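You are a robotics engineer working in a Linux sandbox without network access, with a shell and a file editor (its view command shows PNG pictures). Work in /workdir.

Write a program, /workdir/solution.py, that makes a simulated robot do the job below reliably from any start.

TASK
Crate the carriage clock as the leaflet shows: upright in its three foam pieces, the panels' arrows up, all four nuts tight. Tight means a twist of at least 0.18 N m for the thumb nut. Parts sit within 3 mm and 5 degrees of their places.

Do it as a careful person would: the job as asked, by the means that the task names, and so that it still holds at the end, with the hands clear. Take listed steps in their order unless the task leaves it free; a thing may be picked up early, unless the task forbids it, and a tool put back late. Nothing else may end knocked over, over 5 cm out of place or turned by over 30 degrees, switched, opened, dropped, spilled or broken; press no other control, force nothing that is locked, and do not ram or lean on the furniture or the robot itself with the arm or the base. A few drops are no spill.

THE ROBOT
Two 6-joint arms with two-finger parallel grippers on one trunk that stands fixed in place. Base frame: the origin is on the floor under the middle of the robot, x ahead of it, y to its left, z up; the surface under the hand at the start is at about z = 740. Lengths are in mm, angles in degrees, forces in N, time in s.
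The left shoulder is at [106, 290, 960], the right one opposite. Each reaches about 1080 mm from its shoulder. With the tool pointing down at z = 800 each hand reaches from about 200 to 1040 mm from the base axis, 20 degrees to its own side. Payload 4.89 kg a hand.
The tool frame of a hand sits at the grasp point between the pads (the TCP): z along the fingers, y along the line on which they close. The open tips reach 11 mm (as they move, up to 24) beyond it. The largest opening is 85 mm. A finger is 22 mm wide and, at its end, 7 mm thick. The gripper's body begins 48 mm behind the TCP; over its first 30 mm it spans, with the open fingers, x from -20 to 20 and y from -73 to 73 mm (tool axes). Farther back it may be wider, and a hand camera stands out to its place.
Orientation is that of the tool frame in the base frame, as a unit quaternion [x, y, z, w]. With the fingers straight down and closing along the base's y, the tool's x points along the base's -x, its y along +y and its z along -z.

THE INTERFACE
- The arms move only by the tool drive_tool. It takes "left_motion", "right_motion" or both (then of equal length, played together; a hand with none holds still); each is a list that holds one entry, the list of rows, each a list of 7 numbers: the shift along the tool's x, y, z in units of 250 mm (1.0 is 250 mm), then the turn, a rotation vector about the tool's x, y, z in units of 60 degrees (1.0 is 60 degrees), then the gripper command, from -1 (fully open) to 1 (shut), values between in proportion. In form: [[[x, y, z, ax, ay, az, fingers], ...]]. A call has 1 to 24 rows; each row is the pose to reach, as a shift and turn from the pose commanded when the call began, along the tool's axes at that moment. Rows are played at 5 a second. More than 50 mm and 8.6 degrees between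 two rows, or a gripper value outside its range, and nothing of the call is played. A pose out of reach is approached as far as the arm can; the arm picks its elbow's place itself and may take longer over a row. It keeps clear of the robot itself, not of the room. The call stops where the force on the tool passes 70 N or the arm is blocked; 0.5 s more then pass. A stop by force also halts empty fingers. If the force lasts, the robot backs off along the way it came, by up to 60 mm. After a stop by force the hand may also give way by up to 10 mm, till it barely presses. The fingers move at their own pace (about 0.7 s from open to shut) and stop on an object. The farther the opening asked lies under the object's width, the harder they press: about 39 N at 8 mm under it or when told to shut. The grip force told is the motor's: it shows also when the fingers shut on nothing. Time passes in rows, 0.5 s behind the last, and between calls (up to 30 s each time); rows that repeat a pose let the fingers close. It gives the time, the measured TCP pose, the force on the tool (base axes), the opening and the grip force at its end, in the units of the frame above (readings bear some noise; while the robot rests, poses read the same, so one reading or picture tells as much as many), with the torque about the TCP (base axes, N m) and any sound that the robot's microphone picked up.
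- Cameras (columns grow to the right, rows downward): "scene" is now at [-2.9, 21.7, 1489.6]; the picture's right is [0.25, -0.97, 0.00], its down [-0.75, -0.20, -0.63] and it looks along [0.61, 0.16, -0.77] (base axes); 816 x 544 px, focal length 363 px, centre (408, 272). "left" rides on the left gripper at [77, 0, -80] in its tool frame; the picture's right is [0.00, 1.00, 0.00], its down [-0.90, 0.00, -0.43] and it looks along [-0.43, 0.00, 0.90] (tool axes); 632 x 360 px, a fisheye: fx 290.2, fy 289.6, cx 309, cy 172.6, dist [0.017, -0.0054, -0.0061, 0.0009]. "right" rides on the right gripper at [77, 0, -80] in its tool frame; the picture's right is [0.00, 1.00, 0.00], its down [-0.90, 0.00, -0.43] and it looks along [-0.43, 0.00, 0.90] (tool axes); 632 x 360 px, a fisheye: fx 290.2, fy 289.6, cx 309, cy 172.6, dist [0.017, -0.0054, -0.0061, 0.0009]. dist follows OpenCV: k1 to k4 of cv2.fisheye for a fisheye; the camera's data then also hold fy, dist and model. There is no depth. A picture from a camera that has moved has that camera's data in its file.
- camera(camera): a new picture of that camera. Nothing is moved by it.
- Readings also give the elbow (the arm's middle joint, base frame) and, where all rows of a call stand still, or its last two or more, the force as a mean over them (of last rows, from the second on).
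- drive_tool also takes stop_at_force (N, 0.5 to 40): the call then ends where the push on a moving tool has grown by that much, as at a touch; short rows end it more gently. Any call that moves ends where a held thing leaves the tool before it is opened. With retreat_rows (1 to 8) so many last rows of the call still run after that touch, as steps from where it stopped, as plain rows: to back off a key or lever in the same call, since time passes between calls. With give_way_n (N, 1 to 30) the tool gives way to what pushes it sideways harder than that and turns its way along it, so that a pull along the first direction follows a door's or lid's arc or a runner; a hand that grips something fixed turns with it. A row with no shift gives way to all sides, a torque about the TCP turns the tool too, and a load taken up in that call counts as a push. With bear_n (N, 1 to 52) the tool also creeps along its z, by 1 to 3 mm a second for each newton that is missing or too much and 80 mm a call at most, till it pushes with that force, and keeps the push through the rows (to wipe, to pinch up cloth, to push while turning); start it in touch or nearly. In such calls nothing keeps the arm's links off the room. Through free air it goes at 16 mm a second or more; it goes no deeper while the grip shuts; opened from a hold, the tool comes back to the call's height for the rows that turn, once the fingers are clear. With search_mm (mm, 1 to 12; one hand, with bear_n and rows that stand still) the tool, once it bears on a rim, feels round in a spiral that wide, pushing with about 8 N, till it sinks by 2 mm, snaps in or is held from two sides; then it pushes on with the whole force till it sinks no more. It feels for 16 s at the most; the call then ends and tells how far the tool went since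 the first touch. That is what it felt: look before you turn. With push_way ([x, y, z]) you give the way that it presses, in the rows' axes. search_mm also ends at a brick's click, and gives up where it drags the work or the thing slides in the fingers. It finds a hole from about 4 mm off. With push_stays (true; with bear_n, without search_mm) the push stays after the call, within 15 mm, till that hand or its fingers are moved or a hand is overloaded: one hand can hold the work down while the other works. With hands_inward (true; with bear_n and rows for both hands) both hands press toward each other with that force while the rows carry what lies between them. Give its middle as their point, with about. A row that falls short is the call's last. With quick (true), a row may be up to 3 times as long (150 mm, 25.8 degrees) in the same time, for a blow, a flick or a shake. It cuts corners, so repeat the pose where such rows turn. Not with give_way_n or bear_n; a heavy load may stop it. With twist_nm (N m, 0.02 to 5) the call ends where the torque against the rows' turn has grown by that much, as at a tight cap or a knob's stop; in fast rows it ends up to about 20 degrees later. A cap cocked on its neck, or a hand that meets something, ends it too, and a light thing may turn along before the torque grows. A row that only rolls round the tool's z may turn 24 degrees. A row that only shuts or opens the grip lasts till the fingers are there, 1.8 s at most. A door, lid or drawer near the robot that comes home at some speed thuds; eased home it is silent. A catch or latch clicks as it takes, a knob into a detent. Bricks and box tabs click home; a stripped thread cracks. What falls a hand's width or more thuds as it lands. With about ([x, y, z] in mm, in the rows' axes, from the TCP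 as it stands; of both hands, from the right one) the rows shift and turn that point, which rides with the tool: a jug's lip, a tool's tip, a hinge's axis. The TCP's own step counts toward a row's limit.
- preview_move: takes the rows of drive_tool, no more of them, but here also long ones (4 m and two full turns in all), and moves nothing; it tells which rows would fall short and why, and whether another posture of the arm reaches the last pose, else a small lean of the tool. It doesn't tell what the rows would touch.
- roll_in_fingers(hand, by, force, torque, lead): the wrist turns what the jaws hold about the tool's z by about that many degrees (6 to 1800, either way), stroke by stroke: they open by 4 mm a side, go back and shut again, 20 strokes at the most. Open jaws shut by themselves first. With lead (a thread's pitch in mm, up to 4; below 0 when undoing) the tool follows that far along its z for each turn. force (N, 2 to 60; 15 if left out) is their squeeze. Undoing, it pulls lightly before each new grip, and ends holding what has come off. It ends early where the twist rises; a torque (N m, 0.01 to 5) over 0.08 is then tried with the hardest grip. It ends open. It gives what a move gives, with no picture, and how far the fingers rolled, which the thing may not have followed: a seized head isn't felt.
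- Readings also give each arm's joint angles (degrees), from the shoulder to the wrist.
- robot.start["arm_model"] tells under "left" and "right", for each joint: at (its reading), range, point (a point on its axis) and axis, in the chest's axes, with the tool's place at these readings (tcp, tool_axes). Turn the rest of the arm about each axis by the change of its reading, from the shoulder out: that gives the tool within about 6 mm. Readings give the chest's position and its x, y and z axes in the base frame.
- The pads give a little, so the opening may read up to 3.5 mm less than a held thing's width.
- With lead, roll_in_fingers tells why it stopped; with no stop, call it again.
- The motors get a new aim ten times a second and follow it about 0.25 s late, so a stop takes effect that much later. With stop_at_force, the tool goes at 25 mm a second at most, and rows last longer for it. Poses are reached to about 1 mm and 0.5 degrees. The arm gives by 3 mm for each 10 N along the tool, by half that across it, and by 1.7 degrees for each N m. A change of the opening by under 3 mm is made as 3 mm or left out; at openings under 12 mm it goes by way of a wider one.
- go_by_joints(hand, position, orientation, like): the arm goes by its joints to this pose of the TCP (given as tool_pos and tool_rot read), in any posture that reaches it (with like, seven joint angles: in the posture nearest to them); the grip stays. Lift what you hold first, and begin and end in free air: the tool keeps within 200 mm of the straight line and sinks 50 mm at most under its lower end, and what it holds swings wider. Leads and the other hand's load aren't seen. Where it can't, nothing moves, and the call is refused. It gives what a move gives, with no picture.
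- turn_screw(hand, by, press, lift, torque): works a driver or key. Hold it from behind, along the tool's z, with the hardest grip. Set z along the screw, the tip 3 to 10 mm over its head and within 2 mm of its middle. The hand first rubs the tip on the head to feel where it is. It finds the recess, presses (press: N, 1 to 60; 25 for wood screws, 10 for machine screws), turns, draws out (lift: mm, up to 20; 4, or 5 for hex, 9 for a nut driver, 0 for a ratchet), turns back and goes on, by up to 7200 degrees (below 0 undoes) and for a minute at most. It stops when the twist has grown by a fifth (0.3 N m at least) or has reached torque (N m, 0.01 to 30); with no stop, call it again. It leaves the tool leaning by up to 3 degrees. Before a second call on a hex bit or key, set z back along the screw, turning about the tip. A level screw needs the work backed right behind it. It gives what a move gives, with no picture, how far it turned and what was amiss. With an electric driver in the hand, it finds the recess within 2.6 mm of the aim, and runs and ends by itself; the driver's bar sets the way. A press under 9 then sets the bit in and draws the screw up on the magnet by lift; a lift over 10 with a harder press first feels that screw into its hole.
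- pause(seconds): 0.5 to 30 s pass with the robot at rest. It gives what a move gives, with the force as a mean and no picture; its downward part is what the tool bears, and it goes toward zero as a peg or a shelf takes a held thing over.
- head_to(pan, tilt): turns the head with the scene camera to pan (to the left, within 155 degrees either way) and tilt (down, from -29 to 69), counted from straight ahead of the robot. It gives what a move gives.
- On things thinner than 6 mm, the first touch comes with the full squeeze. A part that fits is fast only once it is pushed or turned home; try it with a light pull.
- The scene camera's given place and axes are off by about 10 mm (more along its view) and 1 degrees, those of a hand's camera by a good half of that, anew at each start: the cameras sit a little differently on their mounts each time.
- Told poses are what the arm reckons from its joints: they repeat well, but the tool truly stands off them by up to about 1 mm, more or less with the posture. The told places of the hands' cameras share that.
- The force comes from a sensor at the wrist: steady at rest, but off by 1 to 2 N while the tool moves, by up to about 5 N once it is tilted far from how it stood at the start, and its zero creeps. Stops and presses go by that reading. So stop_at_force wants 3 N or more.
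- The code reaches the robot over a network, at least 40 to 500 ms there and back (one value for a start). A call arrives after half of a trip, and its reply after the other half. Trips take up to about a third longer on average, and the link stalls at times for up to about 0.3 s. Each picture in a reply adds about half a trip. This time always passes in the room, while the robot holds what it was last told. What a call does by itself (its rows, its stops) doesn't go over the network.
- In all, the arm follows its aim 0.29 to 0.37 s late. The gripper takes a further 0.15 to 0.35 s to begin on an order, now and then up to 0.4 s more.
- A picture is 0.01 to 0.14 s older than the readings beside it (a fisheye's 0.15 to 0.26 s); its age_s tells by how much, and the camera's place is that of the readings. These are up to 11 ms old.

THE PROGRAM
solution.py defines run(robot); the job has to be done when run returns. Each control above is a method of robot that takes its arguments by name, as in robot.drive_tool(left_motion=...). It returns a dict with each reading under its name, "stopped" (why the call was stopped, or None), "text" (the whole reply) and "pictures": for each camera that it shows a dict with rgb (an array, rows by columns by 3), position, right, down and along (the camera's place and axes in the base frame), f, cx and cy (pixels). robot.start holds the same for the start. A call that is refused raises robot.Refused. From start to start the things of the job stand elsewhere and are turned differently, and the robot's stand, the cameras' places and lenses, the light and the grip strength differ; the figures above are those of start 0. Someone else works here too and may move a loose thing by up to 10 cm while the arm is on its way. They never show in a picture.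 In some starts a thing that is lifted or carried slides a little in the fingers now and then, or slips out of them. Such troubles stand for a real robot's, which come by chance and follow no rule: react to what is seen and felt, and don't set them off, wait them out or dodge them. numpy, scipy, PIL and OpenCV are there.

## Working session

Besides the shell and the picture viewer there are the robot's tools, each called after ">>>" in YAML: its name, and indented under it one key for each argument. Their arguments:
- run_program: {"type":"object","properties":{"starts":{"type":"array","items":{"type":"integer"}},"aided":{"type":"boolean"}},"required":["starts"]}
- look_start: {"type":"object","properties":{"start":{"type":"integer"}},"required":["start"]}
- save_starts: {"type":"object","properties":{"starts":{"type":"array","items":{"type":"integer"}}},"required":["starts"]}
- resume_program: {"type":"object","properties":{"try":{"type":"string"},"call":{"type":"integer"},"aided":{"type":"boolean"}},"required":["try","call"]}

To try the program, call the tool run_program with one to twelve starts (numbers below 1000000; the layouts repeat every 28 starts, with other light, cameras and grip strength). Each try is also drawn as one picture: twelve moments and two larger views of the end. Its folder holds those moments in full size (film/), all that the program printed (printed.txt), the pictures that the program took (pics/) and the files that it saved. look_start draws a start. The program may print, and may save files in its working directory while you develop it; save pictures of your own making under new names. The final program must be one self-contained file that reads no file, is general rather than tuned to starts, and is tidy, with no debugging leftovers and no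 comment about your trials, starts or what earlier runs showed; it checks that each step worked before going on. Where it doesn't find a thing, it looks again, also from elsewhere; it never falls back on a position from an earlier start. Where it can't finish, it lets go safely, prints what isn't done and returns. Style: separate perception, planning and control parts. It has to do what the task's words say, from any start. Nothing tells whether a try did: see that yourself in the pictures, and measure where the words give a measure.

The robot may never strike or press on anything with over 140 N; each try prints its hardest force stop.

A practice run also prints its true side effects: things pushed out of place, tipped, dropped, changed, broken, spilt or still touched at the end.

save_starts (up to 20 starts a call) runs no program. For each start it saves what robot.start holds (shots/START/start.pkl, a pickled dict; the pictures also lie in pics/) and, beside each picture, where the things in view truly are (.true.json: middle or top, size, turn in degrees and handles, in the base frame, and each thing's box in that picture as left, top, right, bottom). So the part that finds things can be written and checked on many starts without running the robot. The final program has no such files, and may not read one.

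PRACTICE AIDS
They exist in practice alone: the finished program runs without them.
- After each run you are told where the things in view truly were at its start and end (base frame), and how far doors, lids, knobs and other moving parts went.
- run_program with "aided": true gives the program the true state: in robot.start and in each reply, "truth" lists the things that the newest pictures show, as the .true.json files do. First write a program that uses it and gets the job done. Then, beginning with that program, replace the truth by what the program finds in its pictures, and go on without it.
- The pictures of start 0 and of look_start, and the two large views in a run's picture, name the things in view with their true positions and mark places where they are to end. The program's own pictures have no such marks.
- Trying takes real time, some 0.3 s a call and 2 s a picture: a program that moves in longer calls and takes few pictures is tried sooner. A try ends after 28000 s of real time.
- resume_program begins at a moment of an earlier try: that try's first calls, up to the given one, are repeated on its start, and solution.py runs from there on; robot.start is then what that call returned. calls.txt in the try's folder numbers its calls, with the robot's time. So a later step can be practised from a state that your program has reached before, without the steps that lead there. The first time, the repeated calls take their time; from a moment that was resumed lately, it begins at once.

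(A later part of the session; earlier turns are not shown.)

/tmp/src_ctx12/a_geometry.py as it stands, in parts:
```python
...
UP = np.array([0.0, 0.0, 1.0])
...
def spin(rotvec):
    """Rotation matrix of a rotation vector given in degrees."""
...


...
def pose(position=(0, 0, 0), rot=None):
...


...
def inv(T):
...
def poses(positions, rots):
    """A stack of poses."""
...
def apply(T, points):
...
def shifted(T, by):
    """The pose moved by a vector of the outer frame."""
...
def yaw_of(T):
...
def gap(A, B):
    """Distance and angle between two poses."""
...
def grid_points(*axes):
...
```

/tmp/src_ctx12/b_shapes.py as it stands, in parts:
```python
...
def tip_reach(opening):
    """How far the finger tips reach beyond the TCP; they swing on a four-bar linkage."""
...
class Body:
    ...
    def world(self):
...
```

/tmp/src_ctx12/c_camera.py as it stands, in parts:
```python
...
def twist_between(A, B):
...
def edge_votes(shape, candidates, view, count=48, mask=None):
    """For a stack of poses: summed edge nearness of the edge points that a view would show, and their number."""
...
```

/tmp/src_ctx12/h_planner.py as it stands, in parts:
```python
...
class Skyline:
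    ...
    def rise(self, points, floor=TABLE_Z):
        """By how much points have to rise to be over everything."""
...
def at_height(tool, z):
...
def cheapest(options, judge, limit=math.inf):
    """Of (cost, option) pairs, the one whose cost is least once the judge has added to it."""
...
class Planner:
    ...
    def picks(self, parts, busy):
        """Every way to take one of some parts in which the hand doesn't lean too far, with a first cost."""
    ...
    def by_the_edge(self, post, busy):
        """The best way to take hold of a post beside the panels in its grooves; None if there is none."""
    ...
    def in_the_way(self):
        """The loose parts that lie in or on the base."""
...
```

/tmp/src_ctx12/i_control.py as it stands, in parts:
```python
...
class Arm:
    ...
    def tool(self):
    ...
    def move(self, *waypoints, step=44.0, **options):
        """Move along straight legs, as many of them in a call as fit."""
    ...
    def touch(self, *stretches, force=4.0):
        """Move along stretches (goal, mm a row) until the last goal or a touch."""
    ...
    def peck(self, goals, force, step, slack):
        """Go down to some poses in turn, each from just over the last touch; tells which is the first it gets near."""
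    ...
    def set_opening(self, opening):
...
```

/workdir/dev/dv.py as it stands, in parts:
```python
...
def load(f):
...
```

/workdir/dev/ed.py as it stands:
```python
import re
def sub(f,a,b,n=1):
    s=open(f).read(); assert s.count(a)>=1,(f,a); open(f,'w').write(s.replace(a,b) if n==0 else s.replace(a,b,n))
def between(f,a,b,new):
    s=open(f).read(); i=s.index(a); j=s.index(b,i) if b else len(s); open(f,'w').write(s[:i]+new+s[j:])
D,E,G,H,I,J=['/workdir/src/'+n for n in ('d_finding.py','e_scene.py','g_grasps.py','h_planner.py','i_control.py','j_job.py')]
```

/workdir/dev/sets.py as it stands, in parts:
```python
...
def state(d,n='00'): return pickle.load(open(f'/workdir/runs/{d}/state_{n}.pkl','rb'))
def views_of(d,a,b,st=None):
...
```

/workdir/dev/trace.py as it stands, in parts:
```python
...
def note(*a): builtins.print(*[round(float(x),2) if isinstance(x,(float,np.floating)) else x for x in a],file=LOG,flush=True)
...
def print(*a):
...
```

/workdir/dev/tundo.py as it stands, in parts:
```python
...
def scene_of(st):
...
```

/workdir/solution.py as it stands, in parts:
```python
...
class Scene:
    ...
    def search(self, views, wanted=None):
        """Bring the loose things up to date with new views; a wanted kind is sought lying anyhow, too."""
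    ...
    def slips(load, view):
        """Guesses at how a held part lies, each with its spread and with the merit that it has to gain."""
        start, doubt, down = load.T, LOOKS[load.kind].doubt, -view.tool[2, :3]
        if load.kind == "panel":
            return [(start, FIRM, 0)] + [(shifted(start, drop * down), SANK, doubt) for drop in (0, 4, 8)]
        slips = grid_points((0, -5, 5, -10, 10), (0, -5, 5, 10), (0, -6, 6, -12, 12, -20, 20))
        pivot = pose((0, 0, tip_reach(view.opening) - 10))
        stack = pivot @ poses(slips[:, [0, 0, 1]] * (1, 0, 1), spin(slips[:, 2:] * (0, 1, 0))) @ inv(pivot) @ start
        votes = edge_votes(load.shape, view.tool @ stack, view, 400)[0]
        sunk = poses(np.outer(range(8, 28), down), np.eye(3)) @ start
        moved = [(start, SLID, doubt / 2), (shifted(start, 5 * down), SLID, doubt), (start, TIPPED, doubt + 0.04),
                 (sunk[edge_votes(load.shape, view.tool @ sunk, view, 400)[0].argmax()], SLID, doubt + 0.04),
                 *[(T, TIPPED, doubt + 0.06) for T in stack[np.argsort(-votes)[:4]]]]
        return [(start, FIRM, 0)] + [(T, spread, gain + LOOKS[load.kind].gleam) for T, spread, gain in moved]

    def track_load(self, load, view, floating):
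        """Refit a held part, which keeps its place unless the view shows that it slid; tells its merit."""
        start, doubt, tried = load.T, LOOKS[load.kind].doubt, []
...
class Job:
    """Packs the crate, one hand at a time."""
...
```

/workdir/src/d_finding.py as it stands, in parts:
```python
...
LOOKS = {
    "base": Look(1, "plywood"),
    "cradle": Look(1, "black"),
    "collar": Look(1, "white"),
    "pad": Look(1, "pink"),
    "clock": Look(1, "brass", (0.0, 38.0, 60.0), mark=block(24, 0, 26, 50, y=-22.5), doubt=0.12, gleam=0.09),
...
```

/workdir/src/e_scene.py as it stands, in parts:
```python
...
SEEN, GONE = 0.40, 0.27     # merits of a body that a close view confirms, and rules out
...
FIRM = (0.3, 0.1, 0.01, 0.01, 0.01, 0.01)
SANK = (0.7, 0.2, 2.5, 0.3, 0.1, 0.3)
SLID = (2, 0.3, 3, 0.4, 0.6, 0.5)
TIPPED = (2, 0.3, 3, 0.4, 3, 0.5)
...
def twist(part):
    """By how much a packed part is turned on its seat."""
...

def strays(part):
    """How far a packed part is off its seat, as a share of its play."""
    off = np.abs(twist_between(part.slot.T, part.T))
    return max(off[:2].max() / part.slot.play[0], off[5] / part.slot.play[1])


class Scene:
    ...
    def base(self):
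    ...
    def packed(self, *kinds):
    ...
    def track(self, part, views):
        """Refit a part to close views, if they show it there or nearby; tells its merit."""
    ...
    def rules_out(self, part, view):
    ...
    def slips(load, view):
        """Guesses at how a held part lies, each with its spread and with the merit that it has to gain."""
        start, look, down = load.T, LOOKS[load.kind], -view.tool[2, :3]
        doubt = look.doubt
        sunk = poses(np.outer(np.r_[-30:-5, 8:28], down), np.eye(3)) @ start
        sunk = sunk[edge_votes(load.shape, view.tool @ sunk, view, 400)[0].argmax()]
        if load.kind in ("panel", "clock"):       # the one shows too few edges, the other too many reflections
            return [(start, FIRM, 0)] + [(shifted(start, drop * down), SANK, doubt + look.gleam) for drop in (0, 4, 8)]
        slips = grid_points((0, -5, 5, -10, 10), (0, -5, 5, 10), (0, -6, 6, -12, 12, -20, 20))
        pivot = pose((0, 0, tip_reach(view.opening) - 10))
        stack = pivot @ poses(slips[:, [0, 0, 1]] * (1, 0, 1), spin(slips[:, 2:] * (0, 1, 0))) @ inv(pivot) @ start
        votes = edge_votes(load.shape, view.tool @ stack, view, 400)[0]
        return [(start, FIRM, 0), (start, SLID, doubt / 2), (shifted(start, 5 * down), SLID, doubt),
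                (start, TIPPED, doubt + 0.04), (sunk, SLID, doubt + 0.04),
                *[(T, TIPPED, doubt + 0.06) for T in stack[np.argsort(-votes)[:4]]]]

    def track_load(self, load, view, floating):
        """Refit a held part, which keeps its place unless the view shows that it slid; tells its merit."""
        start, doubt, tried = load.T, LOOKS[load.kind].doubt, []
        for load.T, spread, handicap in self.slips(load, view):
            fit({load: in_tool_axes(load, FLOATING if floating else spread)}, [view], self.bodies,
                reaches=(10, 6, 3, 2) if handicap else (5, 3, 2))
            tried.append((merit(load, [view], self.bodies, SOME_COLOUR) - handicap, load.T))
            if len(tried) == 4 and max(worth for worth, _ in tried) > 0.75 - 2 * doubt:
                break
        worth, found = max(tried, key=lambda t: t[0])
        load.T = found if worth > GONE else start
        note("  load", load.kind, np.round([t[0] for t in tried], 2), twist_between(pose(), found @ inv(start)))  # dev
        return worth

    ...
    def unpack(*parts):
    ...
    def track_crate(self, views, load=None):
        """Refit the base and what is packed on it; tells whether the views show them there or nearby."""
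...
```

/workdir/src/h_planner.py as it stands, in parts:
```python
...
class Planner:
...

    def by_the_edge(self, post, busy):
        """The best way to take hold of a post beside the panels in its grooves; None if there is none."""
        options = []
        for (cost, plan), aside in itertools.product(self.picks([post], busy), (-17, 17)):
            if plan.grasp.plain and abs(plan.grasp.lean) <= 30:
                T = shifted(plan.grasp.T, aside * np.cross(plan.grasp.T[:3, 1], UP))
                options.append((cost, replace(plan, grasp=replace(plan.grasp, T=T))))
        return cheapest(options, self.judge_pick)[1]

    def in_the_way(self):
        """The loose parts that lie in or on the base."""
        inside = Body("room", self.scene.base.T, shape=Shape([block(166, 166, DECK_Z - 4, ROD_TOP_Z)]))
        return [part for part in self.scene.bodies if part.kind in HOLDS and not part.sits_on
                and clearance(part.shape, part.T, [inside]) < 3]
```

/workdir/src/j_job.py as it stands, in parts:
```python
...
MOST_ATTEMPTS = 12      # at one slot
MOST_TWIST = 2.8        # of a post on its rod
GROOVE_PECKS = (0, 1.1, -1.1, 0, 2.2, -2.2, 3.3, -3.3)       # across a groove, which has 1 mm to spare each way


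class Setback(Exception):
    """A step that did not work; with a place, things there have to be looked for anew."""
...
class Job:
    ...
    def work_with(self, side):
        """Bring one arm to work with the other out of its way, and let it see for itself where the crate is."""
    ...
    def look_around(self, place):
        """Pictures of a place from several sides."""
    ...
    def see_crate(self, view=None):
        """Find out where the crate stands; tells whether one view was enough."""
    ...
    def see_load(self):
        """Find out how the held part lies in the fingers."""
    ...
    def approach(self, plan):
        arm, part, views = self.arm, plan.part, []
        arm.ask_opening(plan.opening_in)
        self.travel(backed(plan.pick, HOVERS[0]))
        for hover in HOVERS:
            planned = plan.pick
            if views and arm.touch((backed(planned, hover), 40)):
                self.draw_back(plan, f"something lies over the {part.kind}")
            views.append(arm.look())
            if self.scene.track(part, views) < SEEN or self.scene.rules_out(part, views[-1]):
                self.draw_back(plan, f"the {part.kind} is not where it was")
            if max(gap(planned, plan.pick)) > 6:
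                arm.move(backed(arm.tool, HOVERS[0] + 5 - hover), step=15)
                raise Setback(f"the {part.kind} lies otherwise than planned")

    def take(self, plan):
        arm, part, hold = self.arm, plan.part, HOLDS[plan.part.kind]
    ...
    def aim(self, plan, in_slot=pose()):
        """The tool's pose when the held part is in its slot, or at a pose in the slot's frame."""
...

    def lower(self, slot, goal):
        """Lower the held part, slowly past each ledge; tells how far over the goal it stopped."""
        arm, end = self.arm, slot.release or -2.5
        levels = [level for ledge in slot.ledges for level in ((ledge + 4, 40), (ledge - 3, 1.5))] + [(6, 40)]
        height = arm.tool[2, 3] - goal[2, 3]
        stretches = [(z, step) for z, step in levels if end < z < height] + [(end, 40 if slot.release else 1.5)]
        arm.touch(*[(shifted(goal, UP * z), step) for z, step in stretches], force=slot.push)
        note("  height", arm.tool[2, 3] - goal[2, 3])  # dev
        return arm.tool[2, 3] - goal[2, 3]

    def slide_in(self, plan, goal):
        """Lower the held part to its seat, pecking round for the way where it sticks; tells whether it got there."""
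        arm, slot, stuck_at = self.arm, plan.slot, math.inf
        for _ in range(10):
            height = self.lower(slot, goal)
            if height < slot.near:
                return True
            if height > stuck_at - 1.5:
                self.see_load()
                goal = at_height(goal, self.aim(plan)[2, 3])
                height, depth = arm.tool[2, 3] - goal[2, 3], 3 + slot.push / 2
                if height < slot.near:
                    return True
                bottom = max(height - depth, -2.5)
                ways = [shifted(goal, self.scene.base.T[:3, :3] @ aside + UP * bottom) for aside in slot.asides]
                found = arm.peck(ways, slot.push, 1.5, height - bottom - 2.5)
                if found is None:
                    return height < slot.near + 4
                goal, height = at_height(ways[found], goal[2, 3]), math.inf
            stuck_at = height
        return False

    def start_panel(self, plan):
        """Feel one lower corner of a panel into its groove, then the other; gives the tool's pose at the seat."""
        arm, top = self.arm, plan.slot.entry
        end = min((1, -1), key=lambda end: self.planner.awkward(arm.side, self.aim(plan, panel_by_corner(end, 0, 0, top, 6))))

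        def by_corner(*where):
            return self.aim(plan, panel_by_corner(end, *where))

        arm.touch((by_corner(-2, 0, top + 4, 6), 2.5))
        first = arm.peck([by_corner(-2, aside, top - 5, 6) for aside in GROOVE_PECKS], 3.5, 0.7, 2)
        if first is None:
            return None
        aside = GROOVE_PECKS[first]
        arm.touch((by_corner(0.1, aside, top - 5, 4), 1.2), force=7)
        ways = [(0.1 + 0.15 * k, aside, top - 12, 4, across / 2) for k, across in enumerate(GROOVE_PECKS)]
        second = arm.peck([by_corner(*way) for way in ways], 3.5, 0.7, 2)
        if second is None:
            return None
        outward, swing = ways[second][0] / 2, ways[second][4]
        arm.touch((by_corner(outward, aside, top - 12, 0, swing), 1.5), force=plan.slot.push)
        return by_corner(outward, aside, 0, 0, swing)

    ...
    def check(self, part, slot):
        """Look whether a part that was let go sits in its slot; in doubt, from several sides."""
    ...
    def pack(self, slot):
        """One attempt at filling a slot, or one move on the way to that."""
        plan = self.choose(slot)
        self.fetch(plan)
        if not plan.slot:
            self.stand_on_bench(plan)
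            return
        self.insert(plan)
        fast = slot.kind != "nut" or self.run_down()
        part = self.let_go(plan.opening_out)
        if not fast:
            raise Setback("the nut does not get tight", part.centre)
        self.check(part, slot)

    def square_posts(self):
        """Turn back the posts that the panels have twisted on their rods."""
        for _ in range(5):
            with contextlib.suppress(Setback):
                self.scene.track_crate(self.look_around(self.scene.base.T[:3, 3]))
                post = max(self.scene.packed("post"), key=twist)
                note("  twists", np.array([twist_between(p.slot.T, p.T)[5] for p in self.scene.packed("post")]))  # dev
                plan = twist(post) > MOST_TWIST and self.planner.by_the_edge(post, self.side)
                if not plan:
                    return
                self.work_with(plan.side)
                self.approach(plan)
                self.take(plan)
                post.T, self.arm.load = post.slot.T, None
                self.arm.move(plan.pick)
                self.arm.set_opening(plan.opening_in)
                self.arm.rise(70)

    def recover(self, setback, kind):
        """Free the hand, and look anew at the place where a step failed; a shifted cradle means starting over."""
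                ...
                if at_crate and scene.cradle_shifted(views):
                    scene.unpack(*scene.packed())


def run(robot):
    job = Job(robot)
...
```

```bash
cd /workdir; cat > /tmp/e.py <<'E'
from ed import *
between(E,'''        start, look, down = load.T, LOOKS[load.kind], -view.tool[2, :3]
''','''    def track_load(''','''        start, doubt, down = load.T, LOOKS[load.kind].doubt, -view.tool[2, :3]
        if load.kind in ("panel", "clock"):       # the one shows too few edges, the other too many reflections
            gain = doubt + LOOKS[load.kind].gleam
            return [(start, FIRM, 0)] + [(shifted(start, drop * down), SANK, gain) for drop in (0, 4, 8)]
        slips = grid_points((0, -5, 5, -10, 10), (0, -5, 5, 10), (0, -6, 6, -12, 12, -20, 20))
        pivot = pose((0, 0, tip_reach(view.opening) - 10))
        tipped = pivot @ poses(slips[:, [0, 0, 1]] * (1, 0, 1), spin(slips[:, 2:] * (0, 1, 0))) @ inv(pivot) @ start
        slid = poses(np.outer(np.r_[-30:-5, 8:28], down), np.eye(3)) @ start
        tipped, slid = (stack[np.argsort(-edge_votes(load.shape, view.tool @ stack, view, 400)[0])]
                        for stack in (tipped, slid))
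        return [(start, FIRM, 0), (start, SLID, doubt / 2), (shifted(start, 5 * down), SLID, doubt),
                (start, TIPPED, doubt + 0.04), (slid[0], SLID, doubt + 0.04),
                *[(T, TIPPED, doubt + 0.06) for T in tipped[:4]]]

''')
sub(E,'''def strays(part):''','''def overhang(part):
    """How far a packed part juts out of its place, at the worst corner."""
    return np.abs(apply(part.T, part.shape.hull) - apply(part.slot.T, part.shape.hull))[:, :2].max()


def strays(part):''')
sub(G,'push=9)','push=7)')
between(H,'    def by_the_edge(','    def in_the_way(','''    def in_place(self, part, busy):
        """The best way to take hold of a packed part, a post beside the panels in its grooves; None if there is none."""
        options = []
        for (cost, plan), aside in itertools.product(self.picks([part], busy), (-17, 17) if part.kind == "post" else (0,)):
            if plan.grasp.plain and abs(plan.grasp.lean) <= 30:
                T = shifted(plan.grasp.T, aside * np.cross(plan.grasp.T[:3, 1], UP))
                options.append((cost, replace(plan, grasp=replace(plan.grasp, T=T))))
        return cheapest(options, self.judge_pick)[1]

''')
between(J,'    def lower(','    def start_panel(','''    def lower(self, slot, goal):
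        """Lower the held part, slowly at first and past each ledge; tells how far over the goal it stopped."""
        arm, end = self.arm, slot.release or -2.5
        level = arm.tool[2, 3] - goal[2, 3]
        for rim in (level, *slot.ledges, 2):
            over, under = np.clip((rim + 4, rim - 4 - slot.push / 3), end, level)
            stretches = (shifted(goal, UP * over), 40), (shifted(goal, UP * under), 1.5)
            if under < level and arm.touch(*stretches, force=slot.push):
                break
            level = under
        note("  height", arm.tool[2, 3] - goal[2, 3])  # dev
        return arm.tool[2, 3] - goal[2, 3]

    def slide_in(self, plan, goal):
        """Lower the held part to its seat, pecking round for the way where it sticks; tells whether it got there."""
        arm, slot, stuck_at = self.arm, plan.slot, math.inf
        for _ in range(10):
            if self.lower(slot, goal) < slot.near:
                return True
            self.see_load()
            goal = at_height(goal, self.aim(plan)[2, 3])
            height = arm.tool[2, 3] - goal[2, 3]
            if height < slot.near:
                return True
            if gap(goal, self.aim(plan))[1] > MOST_TIP:
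                return False
            if height > stuck_at - 1.5:
                bottom = max(height - 3 - slot.push / 2, -2.5)
                ways = [shifted(goal, self.scene.base.T[:3, :3] @ aside + UP * bottom) for aside in slot.asides]
                found = arm.peck(ways, slot.push, 1.5, height - bottom - 2.5)
                if found is None:
                    return height < slot.near + 4
                goal, height = at_height(ways[found], goal[2, 3]), math.inf
            stuck_at = height
        return False

''')
sub(J,'''MOST_TWIST = 2.8        # of a post on its rod
''','''MOST_TWIST = 2.8        # of a post on its rod
MOST_TIP = 3.5          # of a part in the fingers, on its way in
''')
sub(J,'''                raise Setback(f"the {part.kind} lies otherwise than planned")
''','''                raise Setback(f"the {part.kind} lies otherwise than planned")
        return views
''')
sub(J,'''            raise Setback("the nut does not get tight", part.centre)
        self.check(part, slot)
''','''            raise Setback("the nut does not get tight", part.centre)
        self.check(part, slot)
        if slot.kind == "collar":
            self.centre_collar(1.0)
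''')
between(J,'    def square_posts(','    def recover(','''    def straighten(self, plan, lift):
        """Take hold of a packed part that is a little off its place, and set it right."""
        self.work_with(plan.side)
        arm, part = self.arm, plan.part
        self.scene.track_crate(self.approach(plan))
        note("  straighten", twist_between(part.slot.T, part.T))  # dev
        self.take(plan)
        part.T = part.slot.T
        goal, arm.load = part.world @ inv(arm.load.T), None
        arm.move(shifted(arm.tool, UP * lift), shifted(goal, UP * lift), goal, step=2)
        arm.set_opening(plan.opening_in)
        arm.rise(70)

    def centre_collar(self, allowed):
        """Move a collar that juts out so far that the posts may catch on it."""
        for collar in self.scene.packed("collar") * 3:
            note("  overhang", overhang(collar), twist_between(collar.slot.T, collar.T))  # dev
            plan = overhang(collar) > allowed and self.planner.in_place(collar, self.side)
            if not plan:
                return
            with contextlib.suppress(Setback):
                self.straighten(plan, lift=6)
                self.see_crate()

    def square_posts(self):
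        """Turn back the posts that the panels have twisted on their rods."""
        for _ in range(5):
            with contextlib.suppress(Setback):
                self.scene.track_crate(self.look_around(self.scene.base.T[:3, 3]))
                post = max(self.scene.packed("post"), key=twist)
                note("  twists", np.array([twist_between(p.slot.T, p.T)[5] for p in self.scene.packed("post")]))  # dev
                plan = twist(post) > MOST_TWIST and self.planner.in_place(post, self.side)
                if not plan:
                    return
                self.straighten(plan, lift=0)

''')
sub(J,'''                    scene.unpack(*scene.packed())
''','''                    scene.unpack(*scene.packed())
                elif at_crate and kind == "post":
                    self.centre_collar(0.5)
''')
E
dev/py /tmp/e.py; sed -n '/^def leg/,/^class/p' src/f_reach.py; grep -n "twists" runs/02[2-6]*/log.txt | cut -c1-100
```

```text
def leg(start, goal, turn, step):
    """Tool poses along a straight line, eased at both ends, with the heading changing by the given turn."""
    heading, lean, swing = heading_of(start), lean_of(start), lean_of(goal) - lean_of(start)
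    way = goal[:3, 3] - start[:3, 3]
    rows = max(np.linalg.norm(way) / step, (abs(turn) + np.linalg.norm(swing)) / 7.5)
    speeds = np.ones(max(1, math.ceil(rows)))
    if rows > 0.3:
        speeds = np.concatenate([[0.4], speeds, [0.4, 0.1]])
    return [tool_pose(start[:3, 3] + share * way, heading + share * turn, lean + share * swing)
            for share in np.cumsum(speeds) / speeds.sum()]
runs/022_start74/log.txt:591:  twists [ 2.71  2.39 -1.7  -1.2 ]
runs/022_start82/log.txt:540:  twists [ 2.84 -0.36  0.01  0.15]
runs/022_start82/log.txt:561:  twists [44.32 -0.39  0.12 -0.08]
runs/022_start82/log.txt:579:  twists [ 8.92 -0.19  0.11  0.2 ]
runs/022_start82/log.txt:605:  twists [ 0.62 -0.37 -0.2   0.21]
runs/022_start83/log.txt:495:  twists [-1.02  0.44  0.12  1.54]
runs/022_start86/log.txt:583:  twists [-5.31  0.75 -0.72  6.64]
runs/022_start86/log.txt:609:  twists [-5.35  0.55 -0.59  0.51]
runs/022_start86/log.txt:635:  twists [-0.56  0.59 -0.58  0.55]
runs/026_start113/log.txt:592:  twists [ 0.1  -0.29 -2.71  0.73]
runs/026_start118/log.txt:579:  twists [ 0.27  1.73 -0.08  0.05]
runs/026_start119/log.txt:579:  twists [-0.18  0.08 -0.26 -0.44]
runs/026_start120/log.txt:593:  twists [-1.3  -0.02 -1.5   1.4 ]
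runs/026_start122/log.txt:615:  twists [-0.18 -1.32  0.9  -0.11]
runs/026_start124/log.txt:593:  twists [ 1.66 -0.4  -2.35 -0.1 ]
runs/026_start129/log.txt:639:  twists [ 0.36  1.15 -5.73 -0.87]
runs/026_start129/log.txt:665:  twists [ 0.32  1.26 -0.02 -0.88]
runs/026_start134/log.txt:498:  twists [ 1.28 -0.85 -0.23  0.1 ]
runs/026_start136/log.txt:604:  twists [ 0.18 -0.21 -1.43  0.53]
runs/026_start139/log.txt:506:  twists [ 0.81 -0.78  0.56 -1.78]
```

```bash
cd /workdir; cat > /tmp/e.py <<'E'
from ed import *
sub(J,'''            if self.scene.track(part, views) < SEEN or self.scene.rules_out(part, views[-1]):
''','''            seen = self.scene.track_crate(views) if part.sits_on else self.scene.track(part, views) > SEEN
            if not seen or self.scene.rules_out(part, views[-1]):
''')
sub(J,'''                raise Setback(f"the {part.kind} lies otherwise than planned")
        return views
''','''                raise Setback(f"the {part.kind} lies otherwise than planned")
''')
sub(J,'''        self.scene.track_crate(self.approach(plan))
''','''        self.approach(plan)
''')
E
dev/py /tmp/e.py; sed -n 583,634p runs/022_start86/log.txt | grep "view\|track\|twists"; sed -n 639,665p runs/026_start129/log.txt | grep "view\|track\|twists"; sed -n 540,561p runs/022_start82/log.txt | grep "view\|track\|twists"; ls runs/022_start86 | head -3; ls runs/022_start86 | grep -c pkl
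```

```text
  twists [-5.31  0.75 -0.72  6.64]
  view 115 l
  track post [0.74] [ 0.43  0.09 -0.9   0.1   0.14 -0.26]
  view 116 l
  track post [0.78] [ 0.    0.16  0.68 -0.03 -0.13  0.81]
  view 117 l
  view 118 l
  view 119 l
  view 120 l
  view 121 l
  view 122 l
  twists [-5.35  0.55 -0.59  0.51]
  view 123 l
  track post [0.75] [ 0.19  0.13  0.16 -0.09 -0.25 -1.52]
  view 124 l
  track post [0.72] [ 0.57 -0.14  0.39 -0.07 -0.21 -0.27]
  view 125 l
  view 126 l
  view 127 l
  view 128 l
  view 129 l
  view 130 l
  twists [ 0.36  1.15 -5.73 -0.87]
  view 125 l
  track post [0.72] [ 0.55  0.61 -0.24  0.09  0.06 -0.07]
  view 126 l
  track post [0.74] [-0.17 -0.11  0.34 -0.   -0.06 -0.26]
  view 127 l
  view 128 l
  view 129 l
  view 130 l
  view 131 l
  view 132 l
  twists [ 0.32  1.26 -0.02 -0.88]
  twists [ 2.84 -0.36  0.01  0.15]
  view 112 l
  track post [0.72] [0.18 0.36 0.82 0.04 0.35 0.08]
  view 113 l
  track post [0.68, 0.68, np.float64(0.25)] [ 0.06 -0.5   0.01 -0.28  0.16 90.03]
  view 114 l
  view 115 l
  view 116 l
  view 117 l
  view 118 l
  view 119 l
  twists [44.32 -0.39  0.12 -0.08]
calls.txt
film
film.png
198
```

```bash
cd /workdir; cat > /tmp/t8.py <<'E'
from sets import *
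from tundo import scene_of
import e_scene
e_scene.note=lambda *a:print('      ',*[np.round(x,2) if isinstance(x,np.ndarray) else x for x in a])
for d,a in (('022_start86',115),('022_start86',123),('026_start129',125),('022_start82',112)):
    st=state(d,'11'); s,P=scene_of(st)
    st2=state(d,'12'); s,P=scene_of(st2)
    s.track_crate(views_of(d,a-6,a-1,st2)); print(d,'around',np.round([twist_between(p.slot.T,p.T)[5] for p in s.packed('post')],1))
    p=max(s.packed('post'),key=twist); print('   post',np.round(p.world[:3,3],1),'%.1f'%yaw_of(p.world),'target',np.round((s.base.T@p.slot.T)[:3,3],1),'%.1f'%yaw_of(s.base.T@p.slot.T))
    for b in (a,a+1):
        V=views_of(d,a,b,st2); s.track_crate(V); print('   post',np.round(p.world[:3,3],1),'%.1f'%yaw_of(p.world),'target',np.round((s.base.T@p.slot.T)[:3,3],1),'%.1f'%yaw_of(s.base.T@p.slot.T),s.rules_out(p,V[-1]))
E
dev/py /tmp/t8.py
```

```text
         crate [np.float64(0.77)] 7350 [-0.07 -0.08 -0.15 -0.04 -0.1   0.  ]
022_start86 around [-5.4  0.7 -0.7  6.5]
   post [505.1 -24.1 821. ] 5.7 target [505.7 -23.5 821. ] -0.8
         crate [np.float64(0.75)] 1393 [-0.08 -0.1  -0.16 -0.02 -0.1  -0.01]
   post [505.3 -24.  821. ] 5.0 target [505.5 -23.4 821. ] -0.8 False
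         crate [np.float64(0.73)] 2144 [ 0.03  0.03  0.02 -0.03 -0.13 -0.05]
   post [505.3 -23.9 821.2] 5.9 target [505.5 -23.3 821.2] -0.9 False
         crate [np.float64(0.76)] 7067 [ 0.09 -0.26 -0.59 -0.04 -0.15  0.  ]
022_start86 around [-5.2  0.6 -0.6  0.5]
   post [645.1 111.6 820.2] 174.0 target [643.4 110.5 820.2] 179.2
         crate [np.float64(0.79)] 669 [-0.38  0.56 -0.03  0.03 -0.05 -0.07]
   post [645.2 111.3 820.9] 172.9 target [644.  110.6 820.9] 179.1 False
         crate [np.float64(0.76)] 1341 [-0.   -0.1   0.37  0.04 -0.05  0.04]
   post [644.8 111.4 821.4] 172.2 target [643.8 110.7 821.4] 179.1 False
         crate [np.float64(0.76)] 7231 [-0.1   0.06  0.39  0.01 -0.1  -0.07]
026_start129 around [ 0.4  1.2 -5.6 -0.9]
   post [610.  141.  821.3] -100.8 target [610.3 140.1 821.3] -95.2
         crate [np.float64(0.74)] 1313 [ 0.51  0.18  0.38 -0.05  0.    0.04]
   post [610.2 140.5 821.4] -100.5 target [610.5 139.4 821.4] -95.2 False
         crate [np.float64(0.73)] 2256 [-0.21 -0.01  0.4  -0.07 -0.02 -0.07]
   post [610.3 140.7 821.5] -101.0 target [610.6 139.7 821.5] -95.3 False
         crate [np.float64(0.76)] 7397 [ 0.04  0.02 -0.08  0.02 -0.11  0.01]
022_start82 around [ 2.8 -0.4 -0.   0.1]
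   post [643.8 212.4 820.8] -177.7 target [642.6 211.6 820.8] 179.5
         crate [np.float64(0.74)] 845 [ 0.03  0.04  0.07  0.   -0.02 -0.16]
   post [643.5 212.2 821.1] -178.1 target [642.8 211.2 821.1] 179.3 False
         crate [np.float64(0.73)] 1755 [-0.31  0.34  0.03  0.01 -0.    0.07]
   post [643.6 212.5 821.1] -178.2 target [643.1 211.6 821. ] 179.4 False
```

```bash
cd /workdir; for s in 124 113 120; do echo "#### $s"; n=$(grep -n "PRINT.*\(close on the top\|get to the bar\)" runs/026_start$s/log.txt | head -1 | cut -d: -f1); sed -n "$((n-16)),$((n))p" runs/026_start$s/log.txt | sed 's/ c\[[^]]*\]//; s/ M .*//' | cut -c1-160; sed -n "$((n+1)),$((n+60))p" runs/026_start$s/log.txt | grep -v "#\|view" | head -8 | cut -c1-160; done
```

```text
#### 124
  view 112 r
  crate [np.float64(0.82)] 1151 [ 0.24  0.2  -0.17  0.12 -0.06 -0.08]
   #348 drive r  16 t 943.1 [623.8 -316.1 945.5] F[-0.2 0.5 0.6] w 36.0 0.0   e[-1.3 0.3 -0.5] a0.7
   #349 drive r  7 t 945.7 [742.8 -316.5 883.9] F[-0.5 0.8 0.8] w 36.0 0.0   e[0.4 -0.1 -0.0] a0.3
   #350 drive r saf=5 1 t 947.5 [742.0 -316.3 867.0] F[-1.2 0.6 1.1] w 36.0 0.1   e[-0.4 0.1 -0.1] a0.4
  view 113 r
  track top [0.82] [-1.37 -0.41  0.78 -0.06  0.07 -0.04]
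   #352 drive r saf=4.0 2 t 951.5 [741.8 -315.1 814.8] F[-0.4 0.2 0.9] w 36.0 0.1   e[-0.3 0.1 -0.0] a0.3
  view 114 r
  track top [0.81] [-0.06  0.11  0.08  0.03  0.01  0.  ]
   #354 drive r saf=4.0 7 t 955.6 [742.4 -314.9 772.6] F[0.2 0.8 1.4] w 36.0 0.0   e[0.1 0.2 -0.3] a0.4
  short [ 0.2   0.15  0.3   0.2  -0.16 -0.27]
   #355 drive r  2 t 957.5 [742.4 -314.9 772.5] F[-0.1 0.9 1.3] w 0.0 25.1   e[0.0 0.0 -0.1] a0.0
   #356 drive r  2 t 959.9 [742.4 -315.0 772.5] F[0.1 0.6 1.4] w 36.0 0.0   e[0.0 -0.1 -0.1] a0.0
   #357 drive r  8 t 962.7 [742.3 -315.2 842.6] F[-0.5 0.4 0.4] w 36.0 0.0   e[-0.3 -0.4 0.1] a0.0
SETBACK fetch the fingers did not close on the top
PRINT top: the fingers did not close on the top
FOUND lacking {} low []
===== 12 top call 370 t 990.3 real 2428
== plan top right slot [ 840 -330  750] tilt 0 lean 0 heading -89 open 36 36 cost 5.33
  track top [0.81] [-0.9   0.38 -0.01 -0.01 -0.03 -0.09]
  track top [0.81] [0.12 0.07 0.16 0.01 0.   0.  ]
  short [ 0.2   0.1   0.48 -0.05 -0.08  0.25]
  load top [0.66 0.75 0.73 0.7 ] [-0.06  0.35  0.03  0.27 -0.57  0.  ]
  load top [0.71 0.69 0.67 0.63] [-0.02 -0.01  0.    0.   -0.    0.  ]
#### 113
   #378 drive r  11 t 905.9 [398.6 -700.0 1080.0] F[-0.4 0.3 -0.8] w 36.1 0.1   e[-1.4 0.0 0.0] a0.3
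   #379 drive l  18 t 910.4 [534.2 92.6 970.6] F[0.7 1.1 -1.2] w 58.8 0.0   e[-1.1 -0.9 -0.5] a0.3
  view 132 l
  crate [np.float64(0.7)] 663 [ 0.13 -0.54  0.34 -0.1   0.01  0.12]
   #381 drive l  16 t 915.0 [573.9 -89.4 947.2] F[0.7 1.2 -1.5] w 41.7 0.1   e[-0.8 0.7 0.7] a0.3
   #382 drive l  5 t 917.0 [580.0 -90.4 883.5] F[0.8 1.6 -1.5] w 41.7 0.0   e[-0.1 -0.3 -0.4] a0.2
   #383 drive l saf=5 1 t 918.9 [580.2 -90.1 860.5] F[0.8 1.0 -0.8] w 41.7 0.1   e[0.1 0.0 0.1] a0.2
  view 133 l
  track bar [0.87] [-0.13 -0.12  0.75 -0.   -0.01 -0.01]
   #385 drive l saf=4.0 2 t 922.2 [580.1 -90.5 808.7] F[1.0 1.2 -1.2] w 41.7 0.1   e[0.1 -0.5 0.5] a0.2
  view 134 l
  track bar [0.89] [-0.03  0.05  0.08  0.    0.01 -0.  ]
   #387 drive l saf=4.0 8 t 925.5 [580.6 -89.8 773.6] F[1.0 1.1 -0.8] w 41.7 0.0 r8 (left hand): TOUCH  
  short [-0.14 -0.57 -7.37 -0.08  0.09 -0.15]
   #388 drive l  8 t 928.0 [580.5 -89.6 844.1] F[0.4 0.8 -1.7] w 41.7 0.0   e[-0.2 0.1 0.5] a0.0
SETBACK fetch the fingers did not get to the bar
PRINT bar: the fingers did not get to the bar
FOUND lacking {} low []
===== 13 bar call 401 t 950.8 real 2362
== plan bar left slot [637 -90 745] tilt 0 lean 0 heading 90 open 42 42 cost 8.96
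  track bar [0.91] [-0.3   0.52  0.9  -0.   -0.   -0.07]
  track bar [0.91] [-0.12 -0.13  0.16 -0.    0.    0.03]
  short [-0.36 -0.5   0.39  0.   -0.32 -0.02]
  load bar [0.74 0.87 0.85 0.81] [-1.22 -0.03  0.45  0.04  0.11  0.34]
  load bar [0.86 0.87 0.85 0.81] [ 0.01  0.02 -0.39  0.01  0.34 -0.01]
#### 120
===== 14 bar call 399 t 1027.2 real 2471
== plan bar right slot [ 639 -242  745] tilt 0 lean 0 heading 90 open 42 42 cost 6.7
   #400 drive r  5 t 1030.8 [566.0 9.0 968.5] F[0.6 -0.7 0.0] w 42.0 0.0   e[-0.1 -0.2 -0.7] a0.0
   #401 drive r  14 t 1034.7 [566.2 -126.0 957.8] F[-0.4 1.2 0.0] w 42.0 0.0   e[0.1 0.2 0.2] a0.3
   #402 drive r  13 t 1038.2 [566.0 -242.3 947.6] F[0.7 -0.4 -0.7] w 42.0 0.0   e[-0.1 0.0 -0.0] a0.1
   #403 drive r  6 t 1040.4 [640.2 -241.9 884.3] F[-0.3 -0.6 0.1] w 42.0 0.0   e[0.5 0.4 0.4] a0.1
   #404 drive r saf=5 1 t 1042.3 [640.0 -242.0 861.0] F[0.6 0.4 0.0] w 42.0 0.0   e[0.3 0.3 -0.1] a0.1
  view 133 r
  track bar [0.87] [ 1.28 -0.53  0.22  0.    0.    0.11]
   #406 drive r saf=4.0 2 t 1046.6 [640.2 -241.0 808.1] F[-0.2 -0.1 0.1] w 42.0 0.0   e[-0.0 0.0 -0.2] a0.3
  view 134 r
  track bar [0.84] [ 0.03  0.29  0.12  0.   -0.   -0.01]
   #408 drive r saf=4.0 7 t 1050.7 [639.6 -241.0 774.1] F[0.1 0.4 0.2] w 42.0 0.3 r7 (right hand): TOUCH  
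  short [ 0.    0.32 -7.63 -0.16  0.01  0.16]
   #409 drive r  8 t 1053.2 [639.8 -241.1 843.7] F[0.2 -0.2 -0.6] w 42.0 0.1   e[0.0 -0.1 -0.4] a0.2
SETBACK fetch the fingers did not get to the bar
PRINT bar: the fingers did not get to the bar
FOUND lacking {} low []
===== 14 bar call 422 t 1078.5 real 2680
== plan bar right slot [ 607 -188  745] tilt 0 lean 0 heading -90 open 42 42 cost 6.12
  track bar [0.82] [-0.48 -0.12  0.38  0.   -0.01 -0.21]
  track bar [0.85] [ 0.01  0.15 -0.17  0.   -0.    0.05]
  short [-0.65 -0.36 -0.38  0.24  0.09 -0.17]
  load bar [0.87 0.89 0.87 0.83] [-0.45 -0.06 -0.43  0.03 -0.11  0.11]
```

```bash
cd /workdir; dev/py dev/show.py 026_124 114 115 026_113 134 135 026_120 134 135 -s 1.4 -c 2
```

```text
(no output)
```

View /tmp/a.png

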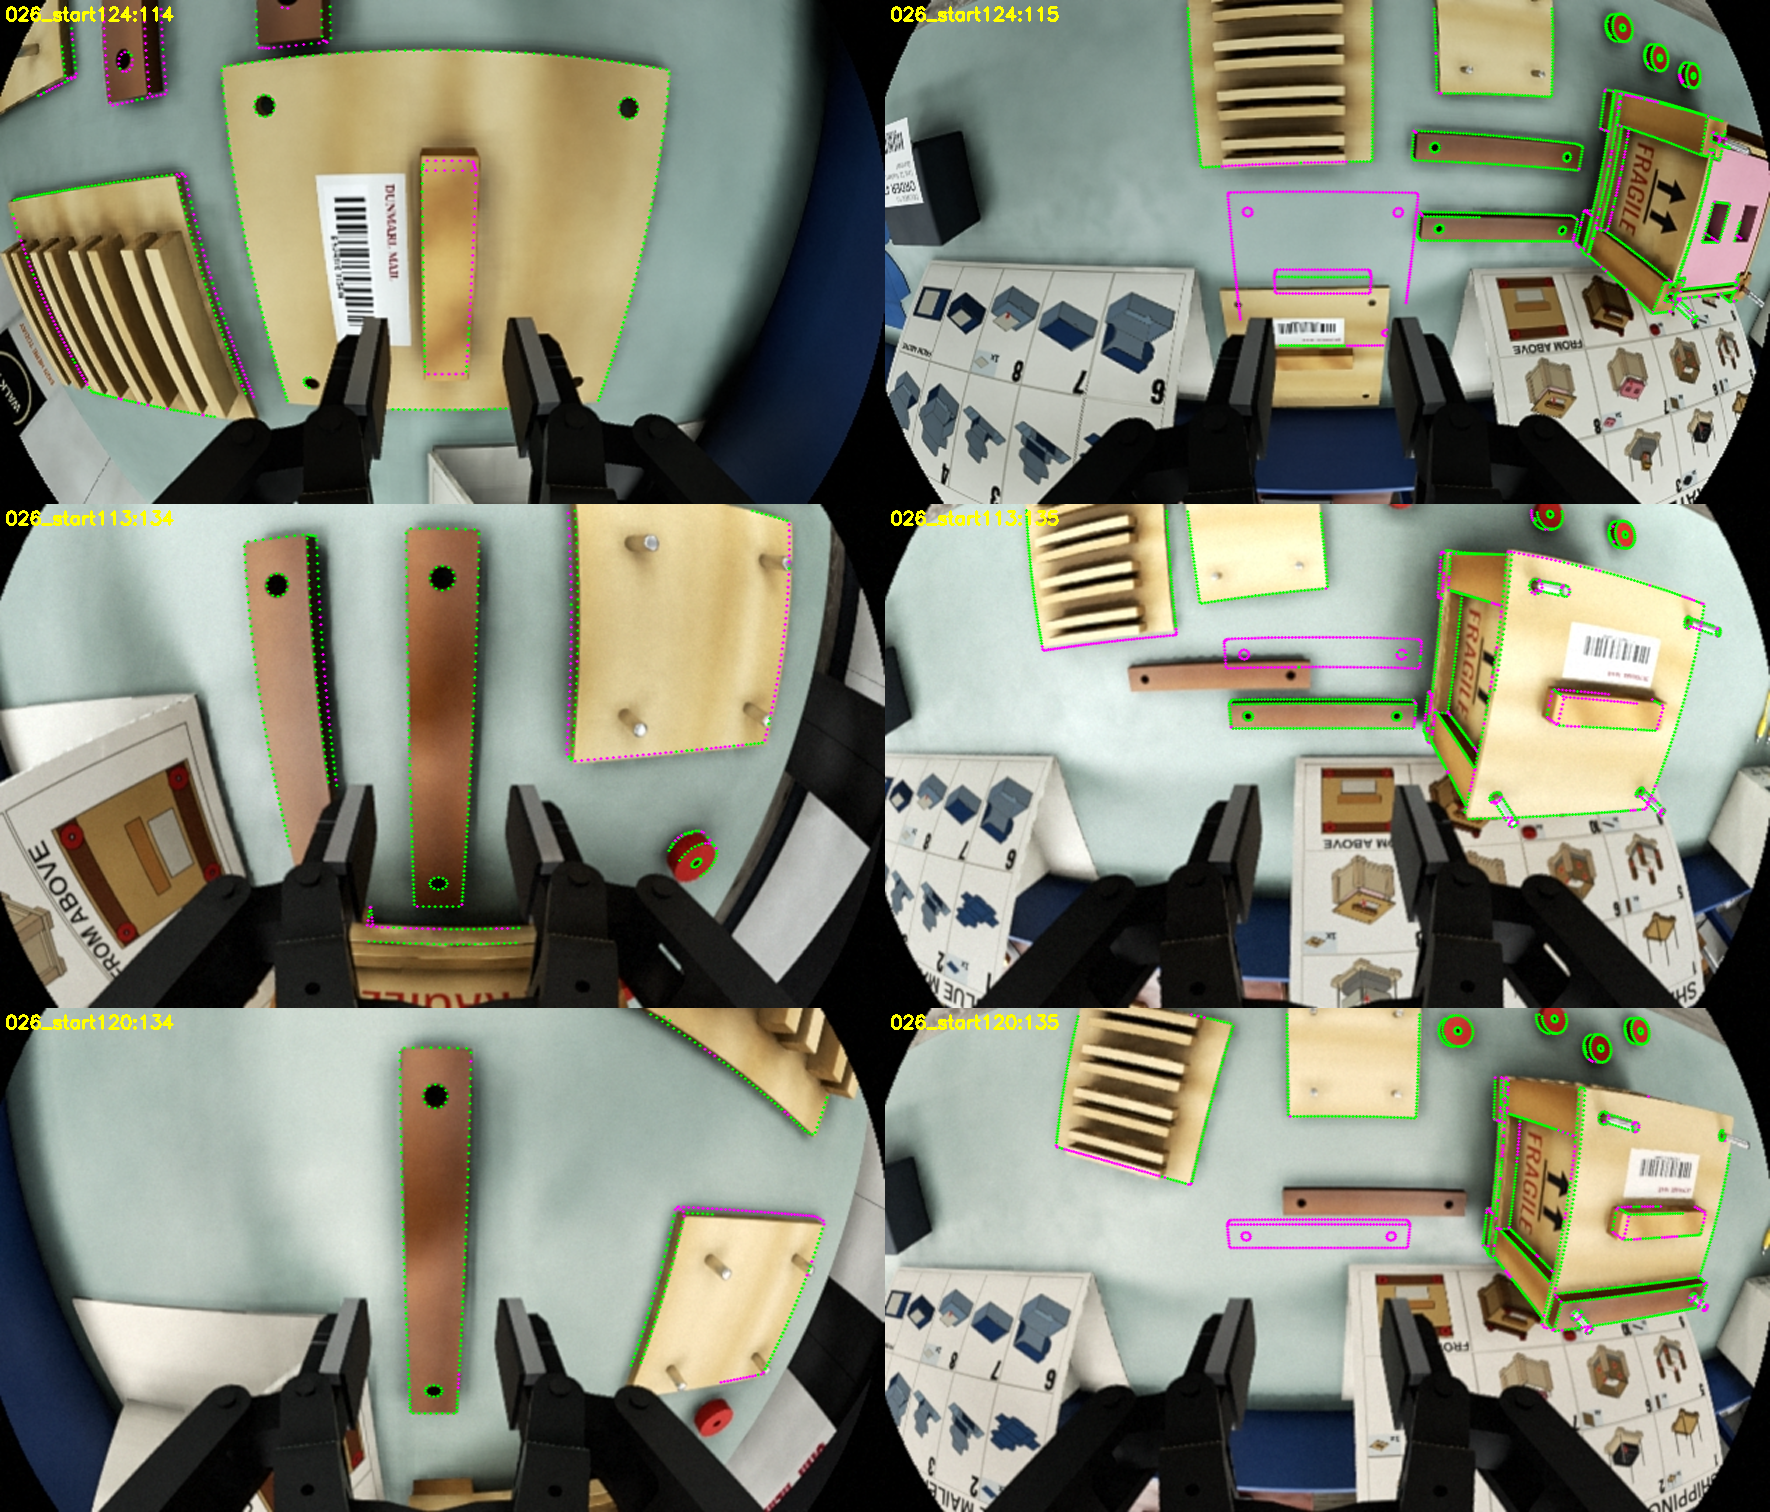

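```bash
cd /workdir; for s in 136 139; do echo "#### $s"; n=$(grep -n "PRINT.*\(clock does not sit\|nut is not where\)" runs/026_start$s/log.txt | head -1 | cut -d: -f1); sed -n "$((n-45)),$((n))p" runs/026_start$s/log.txt | grep -v "#[0-9]" | cut -c1-160; sed -n "$((n+1)),$((n+90))p" runs/026_start$s/log.txt | grep -v "#\|view" | head -20 | cut -c1-160; done
```

```text
#### 136
  short [ 0.15 -0.38 -0.68  0.   -0.16 -0.03]
  view 42 l
  load clock [0.6  0.44 0.42 0.34] [ 0.56  0.05  0.   -0.   -0.    0.  ]
  view 43 l
  load clock [0.65 0.54 0.48 0.44] [-0.24  0.09 -0.    0.    0.   -0.  ]
  crate [np.float64(0.76)] 572 [-0.98 -0.27  0.   -0.04  0.01  0.09]
  off 1.42 [  -0.51    0.97 -122.65]
  view 44 l
  load clock [0.56 0.45 0.41 0.3 ] [-0.02  0.09  0.    0.    0.   -0.  ]
  crate [np.float64(0.8)] 594 [ 0.95  0.43  0.27 -0.02  0.03 -0.09]
  off 1.51 [ 0.16 -1.27  0.52]
  height -0.82
  view 45 l
  view 46 l
  crate [np.float64(0.74)] 1743 [-0.24 -0.32 -0.4   0.01 -0.01 -0.06]
  track clock [0.64] [ -2.19  -0.02  -0.4   -1.64   1.55 -89.82]
  seated clock 0.6 True [-0.37  0.33 -0.   -0.    0.   -0.33]
  view 47 l
  view 48 l
  view 49 l
  view 50 l
  view 51 l
  view 52 l
  crate [np.float64(0.72)] 7573 [ 0.25  0.26 -0.38  0.09 -0.1  -0.08]
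  track clock [0.65] [  -2.68   -1.37   -0.19   -3.86   -2.27 -179.91]
  seated clock 0.61 True [-0.4   0.28 -0.    0.    0.   -0.45]
SETBACK check the clock does not sit right
PRINT clock: the clock does not sit right
  crate [np.float64(0.74)] 5306 [ 0.03  0.06 -0.37  0.12 -0.08  0.01]
FOUND lacking {} low []
  track cradle [0.79] [-0.06 -0.03 -0.53 -0.42  0.13 -0.  ]
  seated cradle 0.78 False [ 0.04  0.51 -0.01 -0.01  0.    0.09]
===== 1 clock call 119 t 235.0 real 652
== plan clock left slot [577   0 815] tilt 0 lean 0 heading 93 open 68 68 cost 3.73
  track clock [0.68] [ 1.01 -0.01 -0.26 -0.    0.01  0.57]
  track clock [0.56, 0.4, 0.41] [ 0.87  0.04 -0.47  0.    0.01 -0.09]
  short [ 0.52 -0.11  0.06  0.08  0.07  0.  ]
  load clock [0.55 0.5  0.5  0.4 ] [ 0.27  0.01 -0.    0.    0.   -0.  ]
  load clock [0.56 0.53 0.47 0.43] [ 0.19  0.01 -0.    0.    0.   -0.  ]
  crate [np.float64(0.74)] 609 [-0.92 -0.59 -0.13 -0.06  0.06  0.26]
  off 1.15 [  -0.7     0.34 -122.42]
  load clock [ 0.49  0.4   0.35  0.32 -0.02  0.3   0.3   0.25  0.3 ] [-0.16  0.16 -0.   -0.   -0.    0.  ]
  crate [np.float64(0.83)] 580 [ 0.62  0.47  0.39 -0.03  0.08 -0.13]
  off 1.16 [ 0.77 -0.34  0.3 ]
  height -1.5
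  crate [np.float64(0.73)] 1718 [-0.07 -0.1  -0.12 -0.06 -0.01 -0.04]
  track clock [0.71] [-2.    0.21 -0.41  0.06  1.89  0.39]
  seated clock 0.63 False [-0.79  0.58 -0.   -0.    0.   -0.05]
#### 139
  seated bar 0.68 False [-0.15 -0.35 -0.    0.   -0.    0.68]
===== 14 bar call 333 t 842.2 real 2170
== plan bar left slot [589  -8 746] tilt 0 lean 0 heading 90 open 42 42 cost 10.76
  view 120 l
  track bar [0.85] [ 0.84 -1.36 -0.49 -0.    0.03 -0.07]
  view 121 l
  track bar [0.87] [ 0.12  0.06  0.09  0.   -0.01 -0.02]
  short [-0.69 -0.11  0.03  0.    0.17 -0.11]
  view 122 l
  load bar [0.76 0.79 0.78 0.74] [-0.21 -0.02 -0.56  0.01 -0.1   0.01]
  view 123 l
  load bar [0.8  0.79 0.77 0.73] [-0.16  0.01  0.   -0.    0.    0.  ]
  crate [np.float64(0.66)] 452 [ 0.34  0.58  0.11 -0.02  0.02  0.41]
  off 1.45 [  0.72  -0.57 -12.3 ]
  view 124 l
  load bar [0.79 0.78 0.76 0.72] [ 0.06  0.01  0.   -0.    0.    0.  ]
  crate [np.float64(0.67)] 463 [-0.15 -0.01  0.43 -0.02  0.02  0.09]
  off 0.85 [-0.4  -0.08  0.11]
  height 0.09
  view 125 l
  crate [np.float64(0.68)] 696 [-0.18  0.22  0.03  0.01  0.05 -0.12]
  track bar [0.71] [-0.04  0.06 -0.59  0.07  0.41  0.02]
  seated bar 0.71 False [ 0.28  0.6  -0.   -0.    0.   -0.16]
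===== 15 nut call 350 t 883.8 real 2258
== plan nut left slot [560 440 747] tilt 0 lean 0 heading 14 open 44 44 cost 1.13
  view 126 l
  track nut [0.81] [ 0.95  0.06  0.14 -0.   -0.   -0.06]
  view 127 l
  track nut [0.43, 0.36, 0.36] [ 0.    0.01 -0.01  0.   -0.   -0.01]
SETBACK fetch the nut is not where it was
PRINT nut: the nut is not where it was
FOUND lacking {} low []
===== 15 nut call 368 t 923.1 real 2362
== plan nut left slot [488 397 746] tilt 0 lean 0 heading 16 open 44 44 cost 1.18
  track nut [0.82] [ 0.89  0.28  0.95  0.   -0.    0.14]
  track nut [0.83] [ 0.17  0.18 -0.48 -0.    0.    0.05]
  short [-0.47  0.07  0.14 -0.36  0.06 -0.47]
  load nut [0.7  0.75 0.72 0.67] [-1.84 -0.06  1.32  0.03 -0.03 -0.  ]
  load nut [0.74 0.71 0.67 0.63] [-0. -0.  0.  0. -0.  0.]
  crate [np.float64(0.75)] 365 [ 0.33 -0.41  0.51 -0.03 -0.03  0.03]
  off 0.94 [  0.03  -0.83 -10.93]
  load nut [0.72 0.67 0.63 0.59] [-0.   -0.01  0.    0.   -0.    0.  ]
  crate [np.float64(0.76)] 353 [-0.54  0.01  0.31 -0.03 -0.03 -0.25]
  off 0.6 [-0.07  0.34 -0.03]
  height 15.93
  crate [np.float64(0.71)] 508 [ 1.17  0.12 -0.08 -0.05 -0.04  0.65]
  track nut [0.72] [ 0.33  0.92 -2.35 -0.54 -0.4  -0.12]
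  seated nut 0.64 False [-0.38  0.04 -0.   -0.   -0.    0.01]
===== 16 nut call 390 t 1204.8 real 5838
== plan nut left slot [381 269 747] tilt 0 lean 0 heading -39 open 44 44 cost 1.86
```

```bash
cd /workdir; cat > dev/x_collar.py <<'E'
# practice only: misplace the collar
import re as _re
_m=_re.search(r'start(\d+)',os.getcwd()); START=int(_m.group(1)) if _m else 0
BIAS,SKIP={140:((1.3,0),0),143:((0,1.6),1),144:((-1,1),0),145:((0,2.2),1),149:((0,-1.4),0),153:((2,0),1)}.get(START,((0,0),0))
note('INJECT',BIAS,SKIP)
_pack2=Job.pack; DONE=set()
def pack(self,slot):
    if slot.kind=='collar' and not DONE:
        slot.bias=BIAS; slot.play=(3,5); chk=self.check
        def check(part,s):
            del self.check; DONE.add(1); slot.bias=(0,0); return chk(part,s)
        self.check=check
        if SKIP:
            def skip(allowed): del self.centre_collar
            self.centre_collar=skip
    return _pack2(self,slot)
Job.pack=pack
E
dev/mk 7 "" dev/x_collar.py; python3 -m py_compile solution.py && echo ok
```

```text
built 2708 lines
ok
```

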